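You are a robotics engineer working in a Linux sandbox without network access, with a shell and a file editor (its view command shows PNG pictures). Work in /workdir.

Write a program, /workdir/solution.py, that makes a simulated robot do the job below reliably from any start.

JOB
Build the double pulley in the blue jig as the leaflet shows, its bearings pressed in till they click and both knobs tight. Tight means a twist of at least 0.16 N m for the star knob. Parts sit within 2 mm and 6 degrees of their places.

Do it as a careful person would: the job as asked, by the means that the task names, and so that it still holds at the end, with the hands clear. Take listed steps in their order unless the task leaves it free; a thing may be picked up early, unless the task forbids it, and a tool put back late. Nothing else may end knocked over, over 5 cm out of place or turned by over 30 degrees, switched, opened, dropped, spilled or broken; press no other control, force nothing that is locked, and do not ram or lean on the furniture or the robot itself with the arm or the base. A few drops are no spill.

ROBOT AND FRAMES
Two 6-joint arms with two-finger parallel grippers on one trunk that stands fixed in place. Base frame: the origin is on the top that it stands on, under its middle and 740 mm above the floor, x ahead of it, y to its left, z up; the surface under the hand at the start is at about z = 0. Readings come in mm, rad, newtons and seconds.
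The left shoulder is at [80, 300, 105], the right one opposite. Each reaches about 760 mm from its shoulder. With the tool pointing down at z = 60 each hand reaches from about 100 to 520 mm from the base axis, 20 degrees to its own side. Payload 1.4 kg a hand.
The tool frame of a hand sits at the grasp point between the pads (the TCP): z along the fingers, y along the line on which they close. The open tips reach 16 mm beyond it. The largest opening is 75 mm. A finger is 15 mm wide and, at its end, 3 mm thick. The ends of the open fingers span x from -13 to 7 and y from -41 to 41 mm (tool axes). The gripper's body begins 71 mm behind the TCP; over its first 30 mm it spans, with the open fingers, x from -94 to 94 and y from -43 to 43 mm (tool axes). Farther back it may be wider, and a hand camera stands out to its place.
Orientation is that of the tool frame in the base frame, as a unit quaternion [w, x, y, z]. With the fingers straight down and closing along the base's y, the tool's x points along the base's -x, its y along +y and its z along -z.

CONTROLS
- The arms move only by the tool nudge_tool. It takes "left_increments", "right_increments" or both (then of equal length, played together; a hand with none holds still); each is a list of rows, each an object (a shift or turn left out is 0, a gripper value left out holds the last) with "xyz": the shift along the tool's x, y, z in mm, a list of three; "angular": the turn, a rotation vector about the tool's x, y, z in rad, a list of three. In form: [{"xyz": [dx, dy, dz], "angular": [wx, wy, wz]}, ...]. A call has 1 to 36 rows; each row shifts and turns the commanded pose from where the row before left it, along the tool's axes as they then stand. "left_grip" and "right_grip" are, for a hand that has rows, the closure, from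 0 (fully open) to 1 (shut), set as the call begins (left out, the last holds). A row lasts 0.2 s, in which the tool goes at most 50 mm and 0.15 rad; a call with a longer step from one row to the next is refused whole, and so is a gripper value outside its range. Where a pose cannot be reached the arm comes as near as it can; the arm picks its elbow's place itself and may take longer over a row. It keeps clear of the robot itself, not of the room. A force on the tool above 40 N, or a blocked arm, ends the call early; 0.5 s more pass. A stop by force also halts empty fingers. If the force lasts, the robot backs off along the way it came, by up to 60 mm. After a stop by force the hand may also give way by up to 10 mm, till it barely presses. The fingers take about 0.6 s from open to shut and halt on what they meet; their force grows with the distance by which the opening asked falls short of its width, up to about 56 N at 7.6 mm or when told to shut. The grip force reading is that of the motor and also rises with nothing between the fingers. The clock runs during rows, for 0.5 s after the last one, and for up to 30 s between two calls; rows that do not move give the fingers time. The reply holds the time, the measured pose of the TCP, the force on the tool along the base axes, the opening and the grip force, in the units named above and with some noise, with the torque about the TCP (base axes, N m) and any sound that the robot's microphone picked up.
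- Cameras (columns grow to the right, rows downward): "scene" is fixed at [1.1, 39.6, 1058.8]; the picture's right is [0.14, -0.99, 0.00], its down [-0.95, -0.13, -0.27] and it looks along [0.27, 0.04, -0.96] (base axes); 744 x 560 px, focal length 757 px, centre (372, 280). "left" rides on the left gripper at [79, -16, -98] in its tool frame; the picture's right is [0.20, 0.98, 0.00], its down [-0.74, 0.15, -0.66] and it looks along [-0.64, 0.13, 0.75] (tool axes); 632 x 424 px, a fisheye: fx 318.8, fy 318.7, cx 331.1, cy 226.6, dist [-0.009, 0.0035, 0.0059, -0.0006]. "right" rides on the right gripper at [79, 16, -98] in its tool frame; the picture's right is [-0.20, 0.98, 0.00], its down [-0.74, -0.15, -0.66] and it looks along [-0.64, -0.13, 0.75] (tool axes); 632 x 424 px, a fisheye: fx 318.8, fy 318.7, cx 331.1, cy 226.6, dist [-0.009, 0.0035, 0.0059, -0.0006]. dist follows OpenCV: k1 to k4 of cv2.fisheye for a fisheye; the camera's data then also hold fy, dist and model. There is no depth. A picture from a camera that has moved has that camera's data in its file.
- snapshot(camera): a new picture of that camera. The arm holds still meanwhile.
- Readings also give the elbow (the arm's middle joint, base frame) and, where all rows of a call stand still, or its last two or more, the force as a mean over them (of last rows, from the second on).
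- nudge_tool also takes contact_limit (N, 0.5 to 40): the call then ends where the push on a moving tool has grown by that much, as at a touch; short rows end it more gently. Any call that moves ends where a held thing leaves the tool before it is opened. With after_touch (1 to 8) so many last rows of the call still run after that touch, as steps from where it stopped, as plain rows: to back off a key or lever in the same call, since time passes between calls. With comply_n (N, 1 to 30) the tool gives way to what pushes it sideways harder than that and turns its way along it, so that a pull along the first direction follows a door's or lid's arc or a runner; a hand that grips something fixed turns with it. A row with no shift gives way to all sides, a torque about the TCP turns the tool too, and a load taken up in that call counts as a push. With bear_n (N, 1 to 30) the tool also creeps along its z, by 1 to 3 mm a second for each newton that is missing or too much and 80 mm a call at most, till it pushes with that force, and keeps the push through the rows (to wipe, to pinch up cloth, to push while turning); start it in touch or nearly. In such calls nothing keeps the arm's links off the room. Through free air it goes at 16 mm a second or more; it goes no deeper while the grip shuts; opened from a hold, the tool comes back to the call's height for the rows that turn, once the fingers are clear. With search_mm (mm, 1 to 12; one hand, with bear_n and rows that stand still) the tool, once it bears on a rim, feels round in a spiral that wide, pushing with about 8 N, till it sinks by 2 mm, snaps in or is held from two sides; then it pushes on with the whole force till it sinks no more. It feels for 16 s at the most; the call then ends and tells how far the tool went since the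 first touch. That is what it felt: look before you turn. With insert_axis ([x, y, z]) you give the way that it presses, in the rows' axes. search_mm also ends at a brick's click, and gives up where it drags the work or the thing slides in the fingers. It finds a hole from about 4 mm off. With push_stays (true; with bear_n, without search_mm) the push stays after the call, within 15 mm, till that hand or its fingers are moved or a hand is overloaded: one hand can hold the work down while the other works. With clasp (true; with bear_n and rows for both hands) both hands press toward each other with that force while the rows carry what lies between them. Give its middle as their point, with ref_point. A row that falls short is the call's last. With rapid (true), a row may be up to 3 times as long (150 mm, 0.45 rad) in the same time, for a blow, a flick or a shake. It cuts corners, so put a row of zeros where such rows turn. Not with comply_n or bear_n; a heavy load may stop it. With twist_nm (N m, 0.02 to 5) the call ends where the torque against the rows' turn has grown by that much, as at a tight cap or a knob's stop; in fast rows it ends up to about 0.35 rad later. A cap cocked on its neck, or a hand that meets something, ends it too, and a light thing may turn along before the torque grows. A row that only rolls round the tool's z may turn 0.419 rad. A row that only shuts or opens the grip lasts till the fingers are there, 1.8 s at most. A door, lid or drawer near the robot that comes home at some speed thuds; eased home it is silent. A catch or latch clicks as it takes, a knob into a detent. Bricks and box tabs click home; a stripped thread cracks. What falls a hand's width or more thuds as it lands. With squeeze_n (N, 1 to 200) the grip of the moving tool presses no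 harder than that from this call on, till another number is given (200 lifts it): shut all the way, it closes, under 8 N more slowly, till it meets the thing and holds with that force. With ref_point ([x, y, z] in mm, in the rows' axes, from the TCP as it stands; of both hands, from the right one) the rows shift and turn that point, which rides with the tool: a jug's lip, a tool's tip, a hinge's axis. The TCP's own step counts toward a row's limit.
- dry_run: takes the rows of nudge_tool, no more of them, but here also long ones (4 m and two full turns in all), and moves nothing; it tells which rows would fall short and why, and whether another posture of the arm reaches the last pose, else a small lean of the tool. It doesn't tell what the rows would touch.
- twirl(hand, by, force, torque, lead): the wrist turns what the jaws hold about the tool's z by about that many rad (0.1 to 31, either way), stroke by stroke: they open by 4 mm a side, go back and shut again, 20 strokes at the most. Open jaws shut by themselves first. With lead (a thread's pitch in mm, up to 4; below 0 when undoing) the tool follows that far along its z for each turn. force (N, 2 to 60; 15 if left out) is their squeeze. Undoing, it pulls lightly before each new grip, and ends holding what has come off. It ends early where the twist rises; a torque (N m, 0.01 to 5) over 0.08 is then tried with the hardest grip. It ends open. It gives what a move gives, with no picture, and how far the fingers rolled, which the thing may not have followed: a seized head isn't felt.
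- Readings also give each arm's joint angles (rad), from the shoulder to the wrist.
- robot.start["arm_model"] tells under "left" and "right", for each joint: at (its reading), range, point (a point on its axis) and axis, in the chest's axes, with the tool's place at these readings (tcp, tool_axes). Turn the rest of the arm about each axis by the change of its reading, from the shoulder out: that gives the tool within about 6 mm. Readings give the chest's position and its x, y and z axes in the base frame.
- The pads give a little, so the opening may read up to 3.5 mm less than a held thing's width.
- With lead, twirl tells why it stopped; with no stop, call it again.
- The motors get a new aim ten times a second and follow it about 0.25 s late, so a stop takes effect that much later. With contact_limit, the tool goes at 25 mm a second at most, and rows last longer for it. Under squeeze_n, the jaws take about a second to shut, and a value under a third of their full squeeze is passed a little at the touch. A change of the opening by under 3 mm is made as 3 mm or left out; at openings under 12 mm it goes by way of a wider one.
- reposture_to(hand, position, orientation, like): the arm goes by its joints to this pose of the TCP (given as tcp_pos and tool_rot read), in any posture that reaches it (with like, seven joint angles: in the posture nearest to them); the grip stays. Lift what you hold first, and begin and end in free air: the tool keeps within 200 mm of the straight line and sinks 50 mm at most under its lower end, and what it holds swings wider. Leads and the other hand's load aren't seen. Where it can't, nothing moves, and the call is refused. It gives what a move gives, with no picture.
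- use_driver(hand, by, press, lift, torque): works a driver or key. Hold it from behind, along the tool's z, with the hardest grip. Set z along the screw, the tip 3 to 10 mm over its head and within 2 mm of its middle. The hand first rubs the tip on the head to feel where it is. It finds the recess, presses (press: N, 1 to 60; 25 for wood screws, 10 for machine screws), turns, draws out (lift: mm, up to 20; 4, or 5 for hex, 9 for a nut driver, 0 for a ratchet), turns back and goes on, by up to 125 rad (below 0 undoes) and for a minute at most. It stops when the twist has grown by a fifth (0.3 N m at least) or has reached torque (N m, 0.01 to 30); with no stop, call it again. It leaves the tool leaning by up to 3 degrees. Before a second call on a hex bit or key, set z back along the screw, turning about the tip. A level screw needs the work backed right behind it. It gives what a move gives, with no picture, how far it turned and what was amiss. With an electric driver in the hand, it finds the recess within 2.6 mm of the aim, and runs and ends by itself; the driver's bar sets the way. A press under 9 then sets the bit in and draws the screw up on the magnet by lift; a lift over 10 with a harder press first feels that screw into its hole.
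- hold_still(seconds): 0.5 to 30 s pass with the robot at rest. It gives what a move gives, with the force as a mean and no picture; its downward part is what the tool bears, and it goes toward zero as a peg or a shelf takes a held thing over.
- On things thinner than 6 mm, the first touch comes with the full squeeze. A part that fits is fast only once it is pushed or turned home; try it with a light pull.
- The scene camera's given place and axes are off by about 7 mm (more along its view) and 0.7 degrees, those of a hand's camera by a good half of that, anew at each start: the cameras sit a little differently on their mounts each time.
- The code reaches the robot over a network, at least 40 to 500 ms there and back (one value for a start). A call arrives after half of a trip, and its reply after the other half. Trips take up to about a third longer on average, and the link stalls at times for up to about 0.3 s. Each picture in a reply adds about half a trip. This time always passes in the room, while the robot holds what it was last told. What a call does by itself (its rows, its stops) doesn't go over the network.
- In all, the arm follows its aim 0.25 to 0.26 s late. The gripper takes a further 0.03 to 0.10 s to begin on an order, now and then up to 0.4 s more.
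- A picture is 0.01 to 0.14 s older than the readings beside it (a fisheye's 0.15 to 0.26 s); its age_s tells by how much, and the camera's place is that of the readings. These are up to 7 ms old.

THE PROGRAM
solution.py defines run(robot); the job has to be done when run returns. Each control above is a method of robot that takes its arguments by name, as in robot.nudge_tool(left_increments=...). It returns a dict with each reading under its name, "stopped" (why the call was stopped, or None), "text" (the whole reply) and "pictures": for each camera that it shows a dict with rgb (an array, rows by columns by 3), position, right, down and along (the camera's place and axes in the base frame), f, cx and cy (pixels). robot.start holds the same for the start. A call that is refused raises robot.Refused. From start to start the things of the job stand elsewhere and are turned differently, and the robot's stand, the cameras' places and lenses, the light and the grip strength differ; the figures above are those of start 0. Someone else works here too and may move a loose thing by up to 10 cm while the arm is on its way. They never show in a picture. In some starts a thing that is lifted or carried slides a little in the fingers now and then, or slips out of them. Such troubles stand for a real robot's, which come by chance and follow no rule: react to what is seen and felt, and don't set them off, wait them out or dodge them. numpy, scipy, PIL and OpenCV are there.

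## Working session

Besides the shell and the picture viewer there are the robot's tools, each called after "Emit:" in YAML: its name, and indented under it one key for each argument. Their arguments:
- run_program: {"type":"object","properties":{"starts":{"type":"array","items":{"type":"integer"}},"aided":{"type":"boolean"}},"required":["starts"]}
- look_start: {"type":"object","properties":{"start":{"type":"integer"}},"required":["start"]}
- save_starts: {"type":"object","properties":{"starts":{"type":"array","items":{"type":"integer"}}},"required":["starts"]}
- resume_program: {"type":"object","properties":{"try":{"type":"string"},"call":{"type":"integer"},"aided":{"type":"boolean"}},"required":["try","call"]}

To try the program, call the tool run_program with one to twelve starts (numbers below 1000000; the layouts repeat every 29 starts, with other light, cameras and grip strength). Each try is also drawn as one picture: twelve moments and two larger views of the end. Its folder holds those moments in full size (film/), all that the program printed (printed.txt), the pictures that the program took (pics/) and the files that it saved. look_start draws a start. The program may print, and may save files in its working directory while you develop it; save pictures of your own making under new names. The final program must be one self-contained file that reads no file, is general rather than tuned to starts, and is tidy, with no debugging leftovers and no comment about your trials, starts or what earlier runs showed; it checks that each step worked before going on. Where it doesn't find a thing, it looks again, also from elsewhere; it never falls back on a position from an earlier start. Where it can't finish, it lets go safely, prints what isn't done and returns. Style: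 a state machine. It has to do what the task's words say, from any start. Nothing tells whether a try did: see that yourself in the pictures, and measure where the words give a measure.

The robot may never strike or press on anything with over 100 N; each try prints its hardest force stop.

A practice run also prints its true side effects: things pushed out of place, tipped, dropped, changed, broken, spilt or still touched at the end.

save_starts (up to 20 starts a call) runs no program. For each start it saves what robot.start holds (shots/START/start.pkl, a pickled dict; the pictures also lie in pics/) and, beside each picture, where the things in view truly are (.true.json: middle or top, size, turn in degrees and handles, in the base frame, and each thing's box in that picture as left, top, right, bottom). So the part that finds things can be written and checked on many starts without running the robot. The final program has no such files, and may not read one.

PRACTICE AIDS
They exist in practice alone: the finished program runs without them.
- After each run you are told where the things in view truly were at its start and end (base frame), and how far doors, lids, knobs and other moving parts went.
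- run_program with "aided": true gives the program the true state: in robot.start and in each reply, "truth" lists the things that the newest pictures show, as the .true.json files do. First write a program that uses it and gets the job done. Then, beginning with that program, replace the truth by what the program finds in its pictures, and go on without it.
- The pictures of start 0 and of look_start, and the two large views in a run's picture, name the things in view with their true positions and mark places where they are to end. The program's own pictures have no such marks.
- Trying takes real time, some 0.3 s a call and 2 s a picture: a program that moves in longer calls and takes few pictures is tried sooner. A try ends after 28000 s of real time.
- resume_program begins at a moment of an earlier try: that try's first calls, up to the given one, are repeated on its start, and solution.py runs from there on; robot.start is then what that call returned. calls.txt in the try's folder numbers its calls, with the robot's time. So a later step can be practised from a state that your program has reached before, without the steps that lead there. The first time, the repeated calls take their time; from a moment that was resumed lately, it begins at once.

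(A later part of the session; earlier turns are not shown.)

Emit:
run_program:
  starts: [315,316,317,318,319,320,321,322,323,324]

```text
start 315: the program ran to its end; ended at 187 s after 102 calls; force stops 0; side effects: none; picture: runs/040_start315/film.png
truly, at the start (base frame, mm): side plate middle [243.0, 347.0, 18.0], turned -99.0 degrees; side plate middle [331.0, 333.0, 18.0], turned -99.0 degrees; axle bolt middle [334.0, 114.0, 26.0], turned -161.0 degrees; flanged bush middle [249.0, 129.0, 5.0], turned 43.0 degrees; pulley wheel middle [37.0, -135.0, 8.0], turned 158.0 degrees; spacer middle [214.0, -243.0, 4.0], turned 165.0 degrees; washer middle [262.0, -387.0, 17.0], turned -97.0 degrees; axle bolt middle [404.0, 116.0, 26.0], turned 64.0 degrees; flanged bush middle [163.0, 88.0, 5.0], turned 91.0 degrees; pulley wheel middle [128.0, -163.0, 8.0], turned 109.0 degrees; spacer middle [155.0, -444.0, 4.0], turned -67.0 degrees; washer middle [313.0, -393.0, 17.0], turned -97.0 degrees; ball bearing middle [424.0, -111.0, 5.0], turned 144.0 degrees; star knob middle [384.0, -25.0, 11.0], turned -96.0 degrees; ball bearing middle [367.0, -291.0, 5.0], turned 26.0 degrees; star knob middle [288.0, -171.0, 11.0], turned -23.0 degrees
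truly, at the end (base frame, mm): side plate middle [243.0, 347.0, 18.0], turned -99.0 degrees; side plate middle [331.0, 333.0, 18.0], turned -99.0 degrees; axle bolt middle [131.0, 62.0, 7.0], turned 67.0 degrees; flanged bush middle [249.0, 129.0, 5.0], turned 43.0 degrees; pulley wheel middle [37.0, -135.0, 8.0], turned 158.0 degrees; spacer middle [214.0, -243.0, 4.0], turned 165.0 degrees; washer middle [262.0, -387.0, 17.0], turned -97.0 degrees; axle bolt middle [404.0, 115.0, 26.0], turned 64.0 degrees; flanged bush middle [173.0, 96.0, 5.0], turned 98.0 degrees; pulley wheel middle [128.0, -163.0, 8.0], turned 109.0 degrees; spacer middle [155.0, -444.0, 4.0], turned -67.0 degrees; washer middle [313.0, -393.0, 17.0], turned -97.0 degrees; ball bearing middle [424.0, -111.0, 5.0], turned 144.0 degrees; star knob middle [384.0, -25.0, 11.0], turned -96.0 degrees; ball bearing middle [367.0, -291.0, 5.0], turned 26.0 degrees; star knob middle [288.0, -171.0, 11.0], turned -23.0 degrees
Setback: the axle bolt slipped out of the left hand
Setback: the robot's own body is in the left arm's way
Setback: the robot's own body is in the left arm's way
Setback: the robot's own body is in the left arm's way
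Setback: the robot's own body is in the left arm's way
Setback: the robot's own body is in the left arm's way
Setback: the robot's own body is in the left arm's way
Setback: the robot's own body is in the left arm's way
Setback: the robot's own body is in the left arm's way
Setback: the robot's own body is in the left arm's way
Setback: the robot's own body is in the left arm's way
Setback: the robot's own body is in the left arm's way
Setback: the robot's own body is in the left arm's way
Setback: the robot's own body is in the left arm's way
Setback: the robot's own body is in the left arm's way
Setback: the robot's own body is in the left arm's way
Setback: the robot's own body is in the left arm's way
Setback: the robot's own body is in the left arm's way
Setback: the robot's own body is in the left arm's way
Setback: the robot's own body is in the left arm's way
Setback: the robot's own body is in the left arm's way
Setback: the robot's own body is in the left arm's way
Setback: the robot's own body is in the left arm's way
Setback: the robot's own body is in the left arm's way
Setback: the robot's own body is in the left arm's way
Setback: the robot's own body is in the left arm's way
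Setback: the robot's own body is in the left arm's way
Not done: axle bolt on the left, axle bolt on the right, side plate, flanged bush on the left, flanged bush on the right, pulley wheel on the left, pulley wheel on the right, ball bearing on the left, ball bearing on the right, spacer on the left, spacer on the right, side plate, washer on the left, washer on the right, star knob on the left, star knob on the right

start 316: the program ran to its end; ended at 853 s after 633 calls; force stops 0; side effects: none; picture: runs/040_start316/film.png
truly, at the start (base frame, mm): side plate middle [189.0, 457.0, 18.0], turned -70.0 degrees; side plate middle [273.0, 488.0, 18.0], turned -70.0 degrees; axle bolt middle [414.0, 297.0, 26.0], turned 1.0 degrees; flanged bush middle [469.0, 287.0, 5.0], turned -106.0 degrees; pulley wheel middle [273.0, -100.0, 8.0], turned 174.0 degrees; spacer middle [191.0, 166.0, 4.0], turned 124.0 degrees; washer middle [350.0, -212.0, 17.0], turned -56.0 degrees; axle bolt middle [468.0, 140.0, 26.0], turned 42.0 degrees; flanged bush middle [425.0, 201.0, 5.0], turned 30.0 degrees; pulley wheel middle [123.0, -103.0, 8.0], turned 30.0 degrees; spacer middle [368.0, -24.0, 4.0], turned -83.0 degrees; washer middle [393.0, -183.0, 17.0], turned -56.0 degrees; ball bearing middle [264.0, -17.0, 5.0], turned -24.0 degrees; star knob middle [453.0, -42.0, 11.0], turned -138.0 degrees; ball bearing middle [429.0, 57.0, 5.0], turned -127.0 degrees; star knob middle [250.0, 321.0, 11.0], turned -5.0 degrees
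truly, at the end (base frame, mm): side plate middle [328.0, 125.0, 48.0], turned -90.0 degrees; side plate middle [328.0, 124.0, 18.0], turned -90.0 degrees; pulley wheel middle [328.0, 165.0, 30.0], turned -166.0 degrees; washer middle [328.0, 85.0, 51.0], turned -46.0 degrees; pulley wheel middle [328.0, 85.0, 30.0], turned -29.0 degrees; star knob middle [327.0, 85.0, 64.0], turned -180.0 degrees; star knob middle [328.0, 164.0, 64.0], turned -97.0 degrees; plate rest middle [231.0, 473.0, 8.0], turned -70.0 degrees; washer pegs middle [372.0, -196.0, 10.0], turned -57.0 degrees; enamel mug middle [568.0, -405.0, 40.0], turned 50.0 degrees; hex key middle [548.0, -235.0, 3.0], turned -115.0 degrees; notebook middle [608.0, 475.0, 7.0], turned -84.0 degrees; pulley leaflet middle [606.0, 157.0, 133.0], turned -88.0 degrees; tape measure middle [638.0, -205.0, 33.0], turned -70.0 degrees
Done.

start 317: the program ran to its end; ended at 1055 s after 661 calls; force stops 0; side effects: none; picture: runs/040_start317/film.png
truly, at the start (base frame, mm): side plate middle [293.0, 213.0, 18.0], turned -123.0 degrees; side plate middle [368.0, 163.0, 18.0], turned -123.0 degrees; axle bolt middle [141.0, -110.0, 26.0], turned -142.0 degrees; flanged bush middle [126.0, 2.0, 5.0], turned -127.0 degrees; pulley wheel middle [472.0, -448.0, 8.0], turned -78.0 degrees; spacer middle [392.0, -425.0, 4.0], turned -101.0 degrees; washer middle [192.0, -522.0, 17.0], turned -124.0 degrees; axle bolt middle [284.0, -3.0, 26.0], turned -1.0 degrees; flanged bush middle [423.0, -290.0, 5.0], turned -158.0 degrees; pulley wheel middle [208.0, -220.0, 8.0], turned -67.0 degrees; spacer middle [402.0, -369.0, 4.0], turned 60.0 degrees; washer middle [235.0, -551.0,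 17.0], turned -124.0 degrees; ball bearing middle [250.0, -92.0, 5.0], turned 56.0 degrees; star knob middle [396.0, 9.0, 11.0], turned 131.0 degrees; ball bearing middle [189.0, -300.0, 5.0], turned 7.0 degrees; star knob middle [149.0, -423.0, 11.0], turned -26.0 degrees
truly, at the end (base frame, mm): side plate middle [328.0, -175.0, 48.0], turned -90.0 degrees; side plate middle [328.0, -175.0, 18.0], turned -90.0 degrees; pulley wheel middle [328.0, -215.0, 30.0], turned -81.0 degrees; washer middle [328.0, -215.0, 51.0], turned -125.0 degrees; pulley wheel middle [328.0, -135.0, 30.0], turned -71.0 degrees; washer middle [328.0, -135.0, 51.0], turned -127.0 degrees; star knob middle [329.0, -215.0, 64.0], turned -13.0 degrees; star knob middle [329.0, -136.0, 64.0], turned -37.0 degrees; plate rest middle [330.0, 188.0, 8.0], turned -123.0 degrees; washer pegs middle [213.0, -537.0, 10.0], turned -124.0 degrees; pencil middle [538.0, 345.0, 4.0], turned -75.0 degrees; hex key middle [548.0, -535.0, 3.0], turned -115.0 degrees; pulley leaflet middle [602.0, -157.0, 133.0], turned -91.0 degrees; notebook middle [608.0, 175.0, 7.0], turned -84.0 degrees; tape measure middle [638.0, -505.0, 33.0], turned -70.0 degrees; duct tape middle [648.0, 345.0, 24.0], turned -90.0 degrees
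Setback: the ball bearing does not show under the hand
Setback: the robot's own body is in the right arm's way
Done.

start 318: the program ran to its end; ended at 958 s after 662 calls; force stops 0; side effects: none; picture: runs/040_start318/film.png
truly, at the start (base frame, mm): side plate middle [231.0, 404.0, 18.0], turned -103.0 degrees; side plate middle [319.0, 384.0, 18.0], turned -103.0 degrees; axle bolt middle [382.0, 237.0, 26.0], turned 85.0 degrees; flanged bush middle [227.0, 93.0, 5.0], turned 4.0 degrees; pulley wheel middle [210.0, 0.0, 8.0], turned 15.0 degrees; spacer middle [367.0, -138.0, 4.0], turned 133.0 degrees; washer middle [232.0, -351.0, 17.0], turned -89.0 degrees; axle bolt middle [244.0, 296.0, 26.0], turned -33.0 degrees; flanged bush middle [254.0, 184.0, 5.0], turned -69.0 degrees; pulley wheel middle [439.0, 157.0, 8.0], turned -73.0 degrees; spacer middle [443.0, -244.0, 4.0], turned 125.0 degrees; washer middle [284.0, -350.0, 17.0], turned -89.0 degrees; ball bearing middle [260.0, -141.0, 5.0], turned 50.0 degrees; star knob middle [449.0, 39.0, 11.0], turned 163.0 degrees; ball bearing middle [191.0, -441.0, 5.0], turned 149.0 degrees; star knob middle [322.0, -273.0, 11.0], turned 5.0 degrees
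truly, at the end (base frame, mm): side plate middle [328.0, 25.0, 48.0], turned -90.0 degrees; side plate middle [328.0, 25.0, 18.0], turned -90.0 degrees; pulley wheel middle [328.0, 65.0, 30.0], turned 13.0 degrees; washer middle [328.0, 65.0, 51.0], turned -165.0 degrees; axle bolt middle [328.0, -15.0, 36.0], turned -97.0 degrees; pulley wheel middle [328.0, -15.0, 30.0], turned -127.0 degrees; washer middle [328.0, -15.0, 51.0], turned -89.0 degrees; star knob middle [329.0, 66.0, 64.0], turned 34.0 degrees; star knob middle [329.0, -15.0, 64.0], turned -19.0 degrees; washer pegs middle [258.0, -351.0, 10.0], turned -90.0 degrees; plate rest middle [275.0, 394.0, 8.0], turned -103.0 degrees; hex key middle [548.0, -335.0, 3.0], turned -115.0 degrees; enamel mug middle [568.0, -505.0, 40.0], turned 50.0 degrees; pencil middle [538.0, 545.0, 4.0], turned -75.0 degrees; tape measure middle [638.0, -305.0, 33.0], turned -70.0 degrees; notebook middle [608.0, 375.0, 7.0], turned -84.0 degrees
Setback: the spacer does not show under the hand
Done.

start 319: the program ran to its end; ended at 897 s after 648 calls; force stops 0; side effects: none; picture: runs/040_start319/film.png
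truly, at the start (base frame, mm): side plate middle [230.0, 337.0, 18.0], turned -96.0 degrees; side plate middle [320.0, 328.0, 18.0], turned -96.0 degrees; axle bolt middle [249.0, 55.0, 26.0], turned -92.0 degrees; flanged bush middle [433.0, 69.0, 5.0], turned 40.0 degrees; pulley wheel middle [149.0, -153.0, 8.0], turned 150.0 degrees; spacer middle [341.0, -191.0, 4.0], turned 0.0 degrees; washer middle [294.0, -293.0, 17.0], turned -104.0 degrees; axle bolt middle [204.0, 12.0, 26.0], turned 99.0 degrees; flanged bush middle [441.0, 179.0, 5.0], turned 34.0 degrees; pulley wheel middle [433.0, -302.0, 8.0], turned 25.0 degrees; spacer middle [200.0, -82.0, 4.0], turned 4.0 degrees; washer middle [344.0, -306.0, 17.0], turned -104.0 degrees; ball bearing middle [257.0, -6.0, 5.0], turned -35.0 degrees; star knob middle [209.0, 121.0, 11.0], turned -172.0 degrees; ball bearing middle [399.0, -145.0, 5.0], turned 36.0 degrees; star knob middle [407.0, -29.0, 11.0], turned -101.0 degrees
truly, at the end (base frame, mm): side plate middle [328.0, 25.0, 18.0], turned -90.0 degrees; side plate middle [328.0, 25.0, 48.0], turned -90.0 degrees; pulley wheel middle [328.0, 65.0, 30.0], turned 152.0 degrees; washer middle [328.0, -15.0, 51.0], turned -100.0 degrees; axle bolt middle [328.0, -15.0, 36.0], turned -97.0 degrees; pulley wheel middle [328.0, -15.0, 30.0], turned -32.0 degrees; washer middle [328.0, 65.0, 51.0], turned -101.0 degrees; star knob middle [328.0, 66.0, 64.0], turned 93.0 degrees; star knob middle [329.0, -16.0, 64.0], turned -55.0 degrees; plate rest middle [275.0, 332.0, 8.0], turned -96.0 degrees; washer pegs middle [319.0, -299.0, 10.0], turned -104.0 degrees; hex key middle [548.0, -335.0, 3.0], turned -115.0 degrees; enamel mug middle [568.0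, -505.0, 40.0], turned 50.0 degrees; tape measure middle [638.0, -305.0, 33.0], turned -70.0 degrees; pencil middle [538.0, 545.0, 4.0], turned -75.0 degrees; notebook middle [608.0, 375.0, 7.0], turned -84.0 degrees
Setback: the flanged bush does not show under the hand
Done.

start 320: the program ran to its end; ended at 1039 s after 659 calls; force stops 0; side effects: none; picture: runs/040_start320/film.png
truly, at the start (base frame, mm): side plate middle [306.0, 296.0, 18.0], turned -68.0 degrees; side plate middle [390.0, 330.0, 18.0], turned -68.0 degrees; axle bolt middle [379.0, -38.0, 26.0], turned 61.0 degrees; flanged bush middle [196.0, 208.0, 5.0], turned -122.0 degrees; pulley wheel middle [205.0, -325.0, 8.0], turned 41.0 degrees; spacer middle [482.0, -235.0, 4.0], turned 130.0 degrees; washer middle [253.0, -235.0, 17.0], turned -93.0 degrees; axle bolt middle [260.0, 6.0, 26.0], turned -178.0 degrees; flanged bush middle [464.0, 48.0, 5.0], turned -72.0 degrees; pulley wheel middle [382.0, -296.0, 8.0], turned -71.0 degrees; spacer middle [74.0, -61.0, 4.0], turned 41.0 degrees; washer middle [305.0, -238.0, 17.0], turned -93.0 degrees; ball bearing middle [306.0, -148.0, 5.0], turned -16.0 degrees; star knob middle [433.0, -76.0, 11.0], turned -73.0 degrees; ball bearing middle [293.0, 160.0, 5.0], turned -111.0 degrees; star knob middle [194.0, -19.0, 11.0], turned -80.0 degrees
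truly, at the end (base frame, mm): side plate middle [328.0, 24.0, 18.0], turned -90.0 degrees; side plate middle [328.0, 25.0, 48.0], turned -91.0 degrees; axle bolt middle [328.0, -15.0, 36.0], turned 83.0 degrees; pulley wheel middle [328.0, -15.0, 30.0], turned -26.0 degrees; washer middle [328.0, -15.0, 51.0], turned -100.0 degrees; pulley wheel middle [328.0, 65.0, 30.0], turned -18.0 degrees; washer middle [328.0, 65.0, 51.0], turned -92.0 degrees; star knob middle [329.0, -15.0, 64.0], turned -18.0 degrees; star knob middle [328.0, 64.0, 64.0], turned -108.0 degrees; plate rest middle [348.0, 313.0, 8.0], turned -68.0 degrees; washer pegs middle [279.0, -236.0, 10.0], turned -93.0 degrees; hex key middle [548.0, -335.0, 3.0], turned -115.0 degrees; enamel mug middle [568.0, -505.0, 40.0], turned 50.0 degrees; pencil middle [538.0, 545.0, 4.0], turned -75.0 degrees; notebook middle [608.0, 375.0, 7.0], turned -84.0 degrees; tape measure middle [638.0, -305.0, 33.0], turned -70.0 degrees
Setback: the star knob does not show under the hand
Done.

start 321: the program ran to its end; ended at 812 s after 564 calls; force stops 0; side effects: none; picture: runs/040_start321/film.png
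truly, at the start (base frame, mm): side plate middle [550.0, 380.0, 18.0], turned -123.0 degrees; side plate middle [626.0, 331.0, 18.0], turned -123.0 degrees; axle bolt middle [654.0, 243.0, 26.0], turned 13.0 degrees; flanged bush middle [702.0, 450.0, 5.0], turned -138.0 degrees; pulley wheel middle [241.0, 178.0, 8.0], turned 21.0 degrees; spacer middle [503.0, 134.0, 4.0], turned 52.0 degrees; washer middle [126.0, -91.0, 17.0], turned -133.0 degrees; axle bolt middle [399.0, 459.0, 26.0], turned -154.0 degrees; flanged bush middle [414.0, 298.0, 5.0], turned -27.0 degrees; pulley wheel middle [250.0, -16.0, 8.0], turned -107.0 degrees; spacer middle [69.0, -36.0, 4.0], turned 35.0 degrees; washer middle [164.0, -127.0, 17.0], turned -133.0 degrees; ball bearing middle [354.0, -20.0, 5.0], turned 173.0 degrees; star knob middle [534.0, 203.0, 11.0], turned -22.0 degrees; ball bearing middle [50.0, 100.0, 5.0], turned -180.0 degrees; star knob middle [481.0, 87.0, 11.0], turned 27.0 degrees
truly, at the end (base frame, mm): side plate middle [391.0, 139.0, 18.0], turned -135.0 degrees; side plate middle [626.0, 331.0, 18.0], turned -123.0 degrees; axle bolt middle [363.0, 111.0, 36.0], turned -14.0 degrees; pulley wheel middle [363.0, 111.0, 30.0], turned 43.0 degrees; spacer middle [419.0, 167.0, 43.0], turned 51.0 degrees; washer middle [126.0, -91.0, 17.0], turned -133.0 degrees; axle bolt middle [419.0, 167.0, 36.0], turned -135.0 degrees; pulley wheel middle [419.0, 167.0, 30.0], turned -95.0 degrees; spacer middle [33.0, -45.0, 4.0], turned -16.0 degrees; washer middle [164.0, -127.0, 17.0], turned -133.0 degrees; ball bearing middle [419.0, 167.0, 34.0], turned 172.0 degrees; star knob middle [534.0, 203.0, 11.0], turned -22.0 degrees; ball bearing middle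 [363.0, 111.0, 34.0], turned -175.0 degrees; star knob middle [481.0, 87.0, 11.0], turned 27.0 degrees; enamel mug middle [186.0, -405.0, 40.0], turned 5.0 degrees; washer pegs middle [145.0, -109.0, 10.0], turned -133.0 degrees
Setback: the right arm was stopped on its way
Setback: the grip on the spacer is 0 mm wide
Setback: the robot's own body is in the right arm's way
Setback: the robot's own body is in the right arm's way
Setback: the robot's own body is in the right arm's way
Setback: the robot's own body is in the right arm's way
Setback: the robot's own body is in the left arm's way
Setback: the robot's own body is in the left arm's way
Setback: the robot's own body is in the left arm's way
Setback: the robot's own body is in the left arm's way
Setback: the robot's own body is in the left arm's way
Setback: the robot's own body is in the left arm's way
Setback: the robot's own body is in the left arm's way
Setback: the robot's own body is in the left arm's way
Setback: the robot's own body is in the left arm's way
Setback: the robot's own body is in the left arm's way
Setback: the robot's own body is in the left arm's way
Setback: the robot's own body is in the left arm's way
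Setback: the robot's own body is in the left arm's way
Setback: the robot's own body is in the left arm's way
Setback: the robot's own body is in the left arm's way
Setback: the robot's own body is in the left arm's way
Setback: the robot's own body is in the left arm's way
Setback: the robot's own body is in the left arm's way
Setback: the robot's own body is in the left arm's way
Setback: the robot's own body is in the left arm's way
Setback: the robot's own body is in the left arm's way
Not done: spacer on the right, side plate, washer on the left, washer on the right, star knob on the left, star knob on the right

start 322: the program ran to its end; ended at 1104 s after 661 calls; force stops 0; side effects: none; picture: runs/040_start322/film.png
truly, at the start (base frame, mm): side plate middle [240.0, 281.0, 18.0], turned -78.0 degrees; side plate middle [328.0, 299.0, 18.0], turned -78.0 degrees; axle bolt middle [436.0, 256.0, 26.0], turned 149.0 degrees; flanged bush middle [281.0, 62.0, 5.0], turned -56.0 degrees; pulley wheel middle [232.0, -375.0, 8.0], turned 103.0 degrees; spacer middle [222.0, -26.0, 4.0], turned 94.0 degrees; washer middle [419.0, -466.0, 17.0], turned -72.0 degrees; axle bolt middle [464.0, -136.0, 26.0], turned 115.0 degrees; flanged bush middle [450.0, 189.0, 5.0], turned -170.0 degrees; pulley wheel middle [438.0, 65.0, 8.0], turned 175.0 degrees; spacer middle [123.0, -203.0, 4.0], turned 45.0 degrees; washer middle [469.0, -450.0, 17.0], turned -72.0 degrees; ball bearing middle [219.0, 32.0, 5.0], turned -65.0 degrees; star knob middle [104.0, 71.0, 11.0], turned 24.0 degrees; ball bearing middle [300.0, -374.0, 5.0], turned 4.0 degrees; star knob middle [274.0, -258.0, 11.0], turned 92.0 degrees
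truly, at the end (base frame, mm): side plate middle [328.0, -75.0, 48.0], turned -90.0 degrees; side plate middle [328.0, -75.0, 18.0], turned -90.0 degrees; axle bolt middle [328.0, -35.0, 36.0], turned 144.0 degrees; pulley wheel middle [328.0, -115.0, 30.0], turned 71.0 degrees; washer middle [328.0, -115.0, 51.0], turned -74.0 degrees; axle bolt middle [328.0, -115.0, 36.0], turned 83.0 degrees; pulley wheel middle [328.0, -35.0, 30.0], turned -84.0 degrees; washer middle [328.0, -35.0, 51.0], turned -71.0 degrees; star knob middle [329.0, -114.0, 64.0], turned 42.0 degrees; star knob middle [327.0, -34.0, 64.0], turned 120.0 degrees; plate rest middle [284.0, 290.0, 8.0], turned -78.0 degrees; washer pegs middle [444.0, -458.0, 10.0], turned -72.0 degrees; hex key middle [548.0, -435.0, 3.0], turned -115.0 degrees; pencil middle [538.0, 445.0, 4.0], turned -75.0 degrees; tape measure middle [638.0, -405.0, 33.0], turned -70.0 degrees; notebook middle [608.0, 275.0, 7.0], turned -84.0 degrees
Setback: the side plate slipped out of the left hand
Done.

start 323: the program ran to its end; ended at 975 s after 658 calls; force stops 0; side effects: none; picture: runs/040_start323/film.png
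truly, at the start (base frame, mm): side plate middle [317.0, 315.0, 18.0], turned -94.0 degrees; side plate middle [407.0, 309.0, 18.0], turned -94.0 degrees; axle bolt middle [221.0, 312.0, 26.0], turned 4.0 degrees; flanged bush middle [208.0, 367.0, 5.0], turned -142.0 degrees; pulley wheel middle [241.0, -207.0, 8.0], turned -112.0 degrees; spacer middle [316.0, -192.0, 4.0], turned -79.0 degrees; washer middle [351.0, -307.0, 17.0], turned -109.0 degrees; axle bolt middle [260.0, -91.0, 26.0], turned -37.0 degrees; flanged bush middle [270.0, -25.0, 5.0], turned -167.0 degrees; pulley wheel middle [385.0, -196.0, 8.0], turned 169.0 degrees; spacer middle [445.0, -73.0, 4.0], turned -11.0 degrees; washer middle [400.0, -324.0, 17.0], turned -109.0 degrees; ball bearing middle [182.0, -48.0, 5.0], turned 21.0 degrees; star knob middle [411.0, 145.0, 11.0], turned 0.0 degrees; ball bearing middle [421.0, -453.0, 5.0], turned 89.0 degrees; star knob middle [406.0, 57.0, 11.0], turned 163.0 degrees
truly, at the end (base frame, mm): side plate middle [328.0, 25.0, 18.0], turned -90.0 degrees; side plate middle [328.0, 25.0, 48.0], turned -90.0 degrees; pulley wheel middle [328.0, -15.0, 30.0], turned -114.0 degrees; washer middle [328.0, 65.0, 51.0], turned -124.0 degrees; pulley wheel middle [328.0, 65.0, 30.0], turned -137.0 degrees; washer middle [328.0, -15.0, 51.0], turned -115.0 degrees; star knob middle [328.0, 64.0, 64.0], turned -108.0 degrees; star knob middle [328.0, -14.0, 64.0], turned 93.0 degrees; washer pegs middle [375.0, -316.0, 10.0], turned -109.0 degrees; plate rest middle [362.0, 312.0, 8.0], turned -94.0 degrees; hex key middle [548.0, -335.0, 3.0], turned -115.0 degrees; enamel mug middle [568.0, -505.0, 40.0], turned 50.0 degrees; pencil middle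 [538.0, 545.0, 4.0], turned -75.0 degrees; notebook middle [608.0, 375.0, 7.0], turned -84.0 degrees; tape measure middle [638.0, -305.0, 33.0], turned -70.0 degrees; insulating tape middle [668.0, -425.0, 10.0], turned -90.0 degrees
Setback: the right hand does not see the jig
Done.

start 324: the program ran to its end; ended at 1106 s after 681 calls; force stops 0; side effects: none; picture: runs/040_start324/film.png
truly, at the start (base frame, mm): side plate middle [295.0, 577.0, 18.0], turned -79.0 degrees; side plate middle [383.0, 594.0, 18.0], turned -79.0 degrees; axle bolt middle [115.0, 474.0, 26.0], turned -169.0 degrees; flanged bush middle [313.0, 466.0, 5.0], turned -30.0 degrees; pulley wheel middle [180.0, -82.0, 8.0], turned -87.0 degrees; spacer middle [298.0, -68.0, 4.0], turned 19.0 degrees; washer middle [303.0, -133.0, 17.0], turned -104.0 degrees; flanged bush middle [422.0, 419.0, 5.0], turned -22.0 degrees; pulley wheel middle [82.0, 112.0, 8.0], turned -37.0 degrees; spacer middle [412.0, -112.0, 4.0], turned -135.0 degrees; washer middle [353.0, -146.0, 17.0], turned -104.0 degrees; ball bearing middle [317.0, -6.0, 5.0], turned 140.0 degrees; star knob middle [264.0, 288.0, 11.0], turned 9.0 degrees; ball bearing middle [297.0, 86.0, 5.0], turned -95.0 degrees; star knob middle [228.0, 212.0, 11.0], turned 170.0 degrees; enamel mug middle [568.0, -305.0, 40.0], turned 50.0 degrees
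truly, at the end (base frame, mm): side plate middle [328.0, 225.0, 18.0], turned -90.0 degrees; side plate middle [328.0, 225.0, 48.0], turned -90.0 degrees; pulley wheel middle [328.0, 185.0, 30.0], turned -129.0 degrees; washer middle [328.0, 265.0, 51.0], turned -48.0 degrees; washer middle [328.0, 185.0, 51.0], turned -100.0 degrees; star knob middle [329.0, 185.0, 64.0], turned -22.0 degrees; star knob middle [328.0, 264.0, 64.0], turned -116.0 degrees; plate rest middle [339.0, 585.0, 8.0], turned -79.0 degrees; washer pegs middle [331.0, -140.0, 10.0], turned -104.0 degrees; pulley leaflet middle [601.0, 223.0, 133.0], turned -87.0 degrees; enamel mug middle [568.0, -305.0, 40.0], turned 50.0 degrees; hex key middle [548.0, -135.0, 3.0], turned -115.0 degrees; notebook middle [608.0, 575.0, 7.0], turned -84.0 degrees
Done.
```

```bash
cd /workdir; ls; ls runs | tail -15; wc -l src/*; cat runs/040_start315/printed.txt | head -20
```

```text
build.py
dev
final.py
pics
runs
shots
solution.py
src
start0
tmp
038_start311
038_start312
038_start313
038_start314
039_start307
040_start315
040_start316
040_start317
040_start318
040_start319
040_start320
040_start321
040_start322
040_start323
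040_start324
     7 src/00_head.py
   193 src/10_geometry.py
   273 src/20_picture.py
    41 src/25_fingers.py
    60 src/27_plan.py
    58 src/30_jig.py
   432 src/35_parts.py
    73 src/40_model.py
   195 src/45_arm.py
   255 src/50_room.py
   230 src/60_survey.py
   205 src/70_plan.py
   228 src/75_hands.py
   115 src/77_knob.py
   272 src/80_job.py
     4 src/90_run.py
  2641 total
Setback: the axle bolt slipped out of the left hand
Setback: the robot's own body is in the left arm's way
Setback: the robot's own body is in the left arm's way
Setback: the robot's own body is in the left arm's way
Setback: the robot's own body is in the left arm's way
Setback: the robot's own body is in the left arm's way
Setback: the robot's own body is in the left arm's way
Setback: the robot's own body is in the left arm's way
Setback: the robot's own body is in the left arm's way
Setback: the robot's own body is in the left arm's way
Setback: the robot's own body is in the left arm's way
Setback: the robot's own body is in the left arm's way
Setback: the robot's own body is in the left arm's way
Setback: the robot's own body is in the left arm's way
Setback: the robot's own body is in the left arm's way
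Setback: the robot's own body is in the left arm's way
Setback: the robot's own body is in the left arm's way
Setback: the robot's own body is in the left arm's way
Setback: the robot's own body is in the left arm's way
Setback: the robot's own body is in the left arm's way
```

```bash
cd /workdir; cut -c1-260 runs/040_start315/calls.txt | sed -n 40,90p
```

```text
40 83.3 s nudge_tool
41 86.8 s nudge_tool
42 87.0 s snapshot
43 89.0 s nudge_tool
44 89.1 s snapshot
45 90.0 s nudge_tool
46 91.1 s nudge_tool
47 92.1 s nudge_tool
48 93.1 s nudge_tool
49 94.2 s nudge_tool
50 94.3 s snapshot
51 95.9 s nudge_tool
52 96.7 s nudge_tool
53 97.8 s nudge_tool
54 97.9 s snapshot
55 101.3 s nudge_tool
56 101.4 s snapshot
57 112.2 s nudge_tool
58 112.3 s snapshot
59 115.5 s nudge_tool
60 115.7 s snapshot
61 116.7 s nudge_tool
62 117.7 s nudge_tool
63 118.7 s nudge_tool
64 119.7 s nudge_tool
65 120.8 s nudge_tool
66 121.8 s nudge_tool
67 122.8 s nudge_tool
68 123.9 s nudge_tool
69 124.7 s nudge_tool
70 125.9 s nudge_tool
71 128.3 s nudge_tool
72 130.9 s nudge_tool
73 132.6 s nudge_tool
74 134.4 s nudge_tool
75 136.3 s nudge_tool
76 138.2 s nudge_tool
77 140.0 s nudge_tool
78 141.8 s nudge_tool
79 143.6 s nudge_tool
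80 145.3 s nudge_tool
81 147.1 s nudge_tool
82 148.9 s nudge_tool
83 150.7 s nudge_tool
84 152.5 s nudge_tool
85 154.2 s nudge_tool
86 156.0 s nudge_tool
87 157.7 s nudge_tool
88 159.5 s nudge_tool
89 161.2 s nudge_tool
90 163.0 s nudge_tool
```

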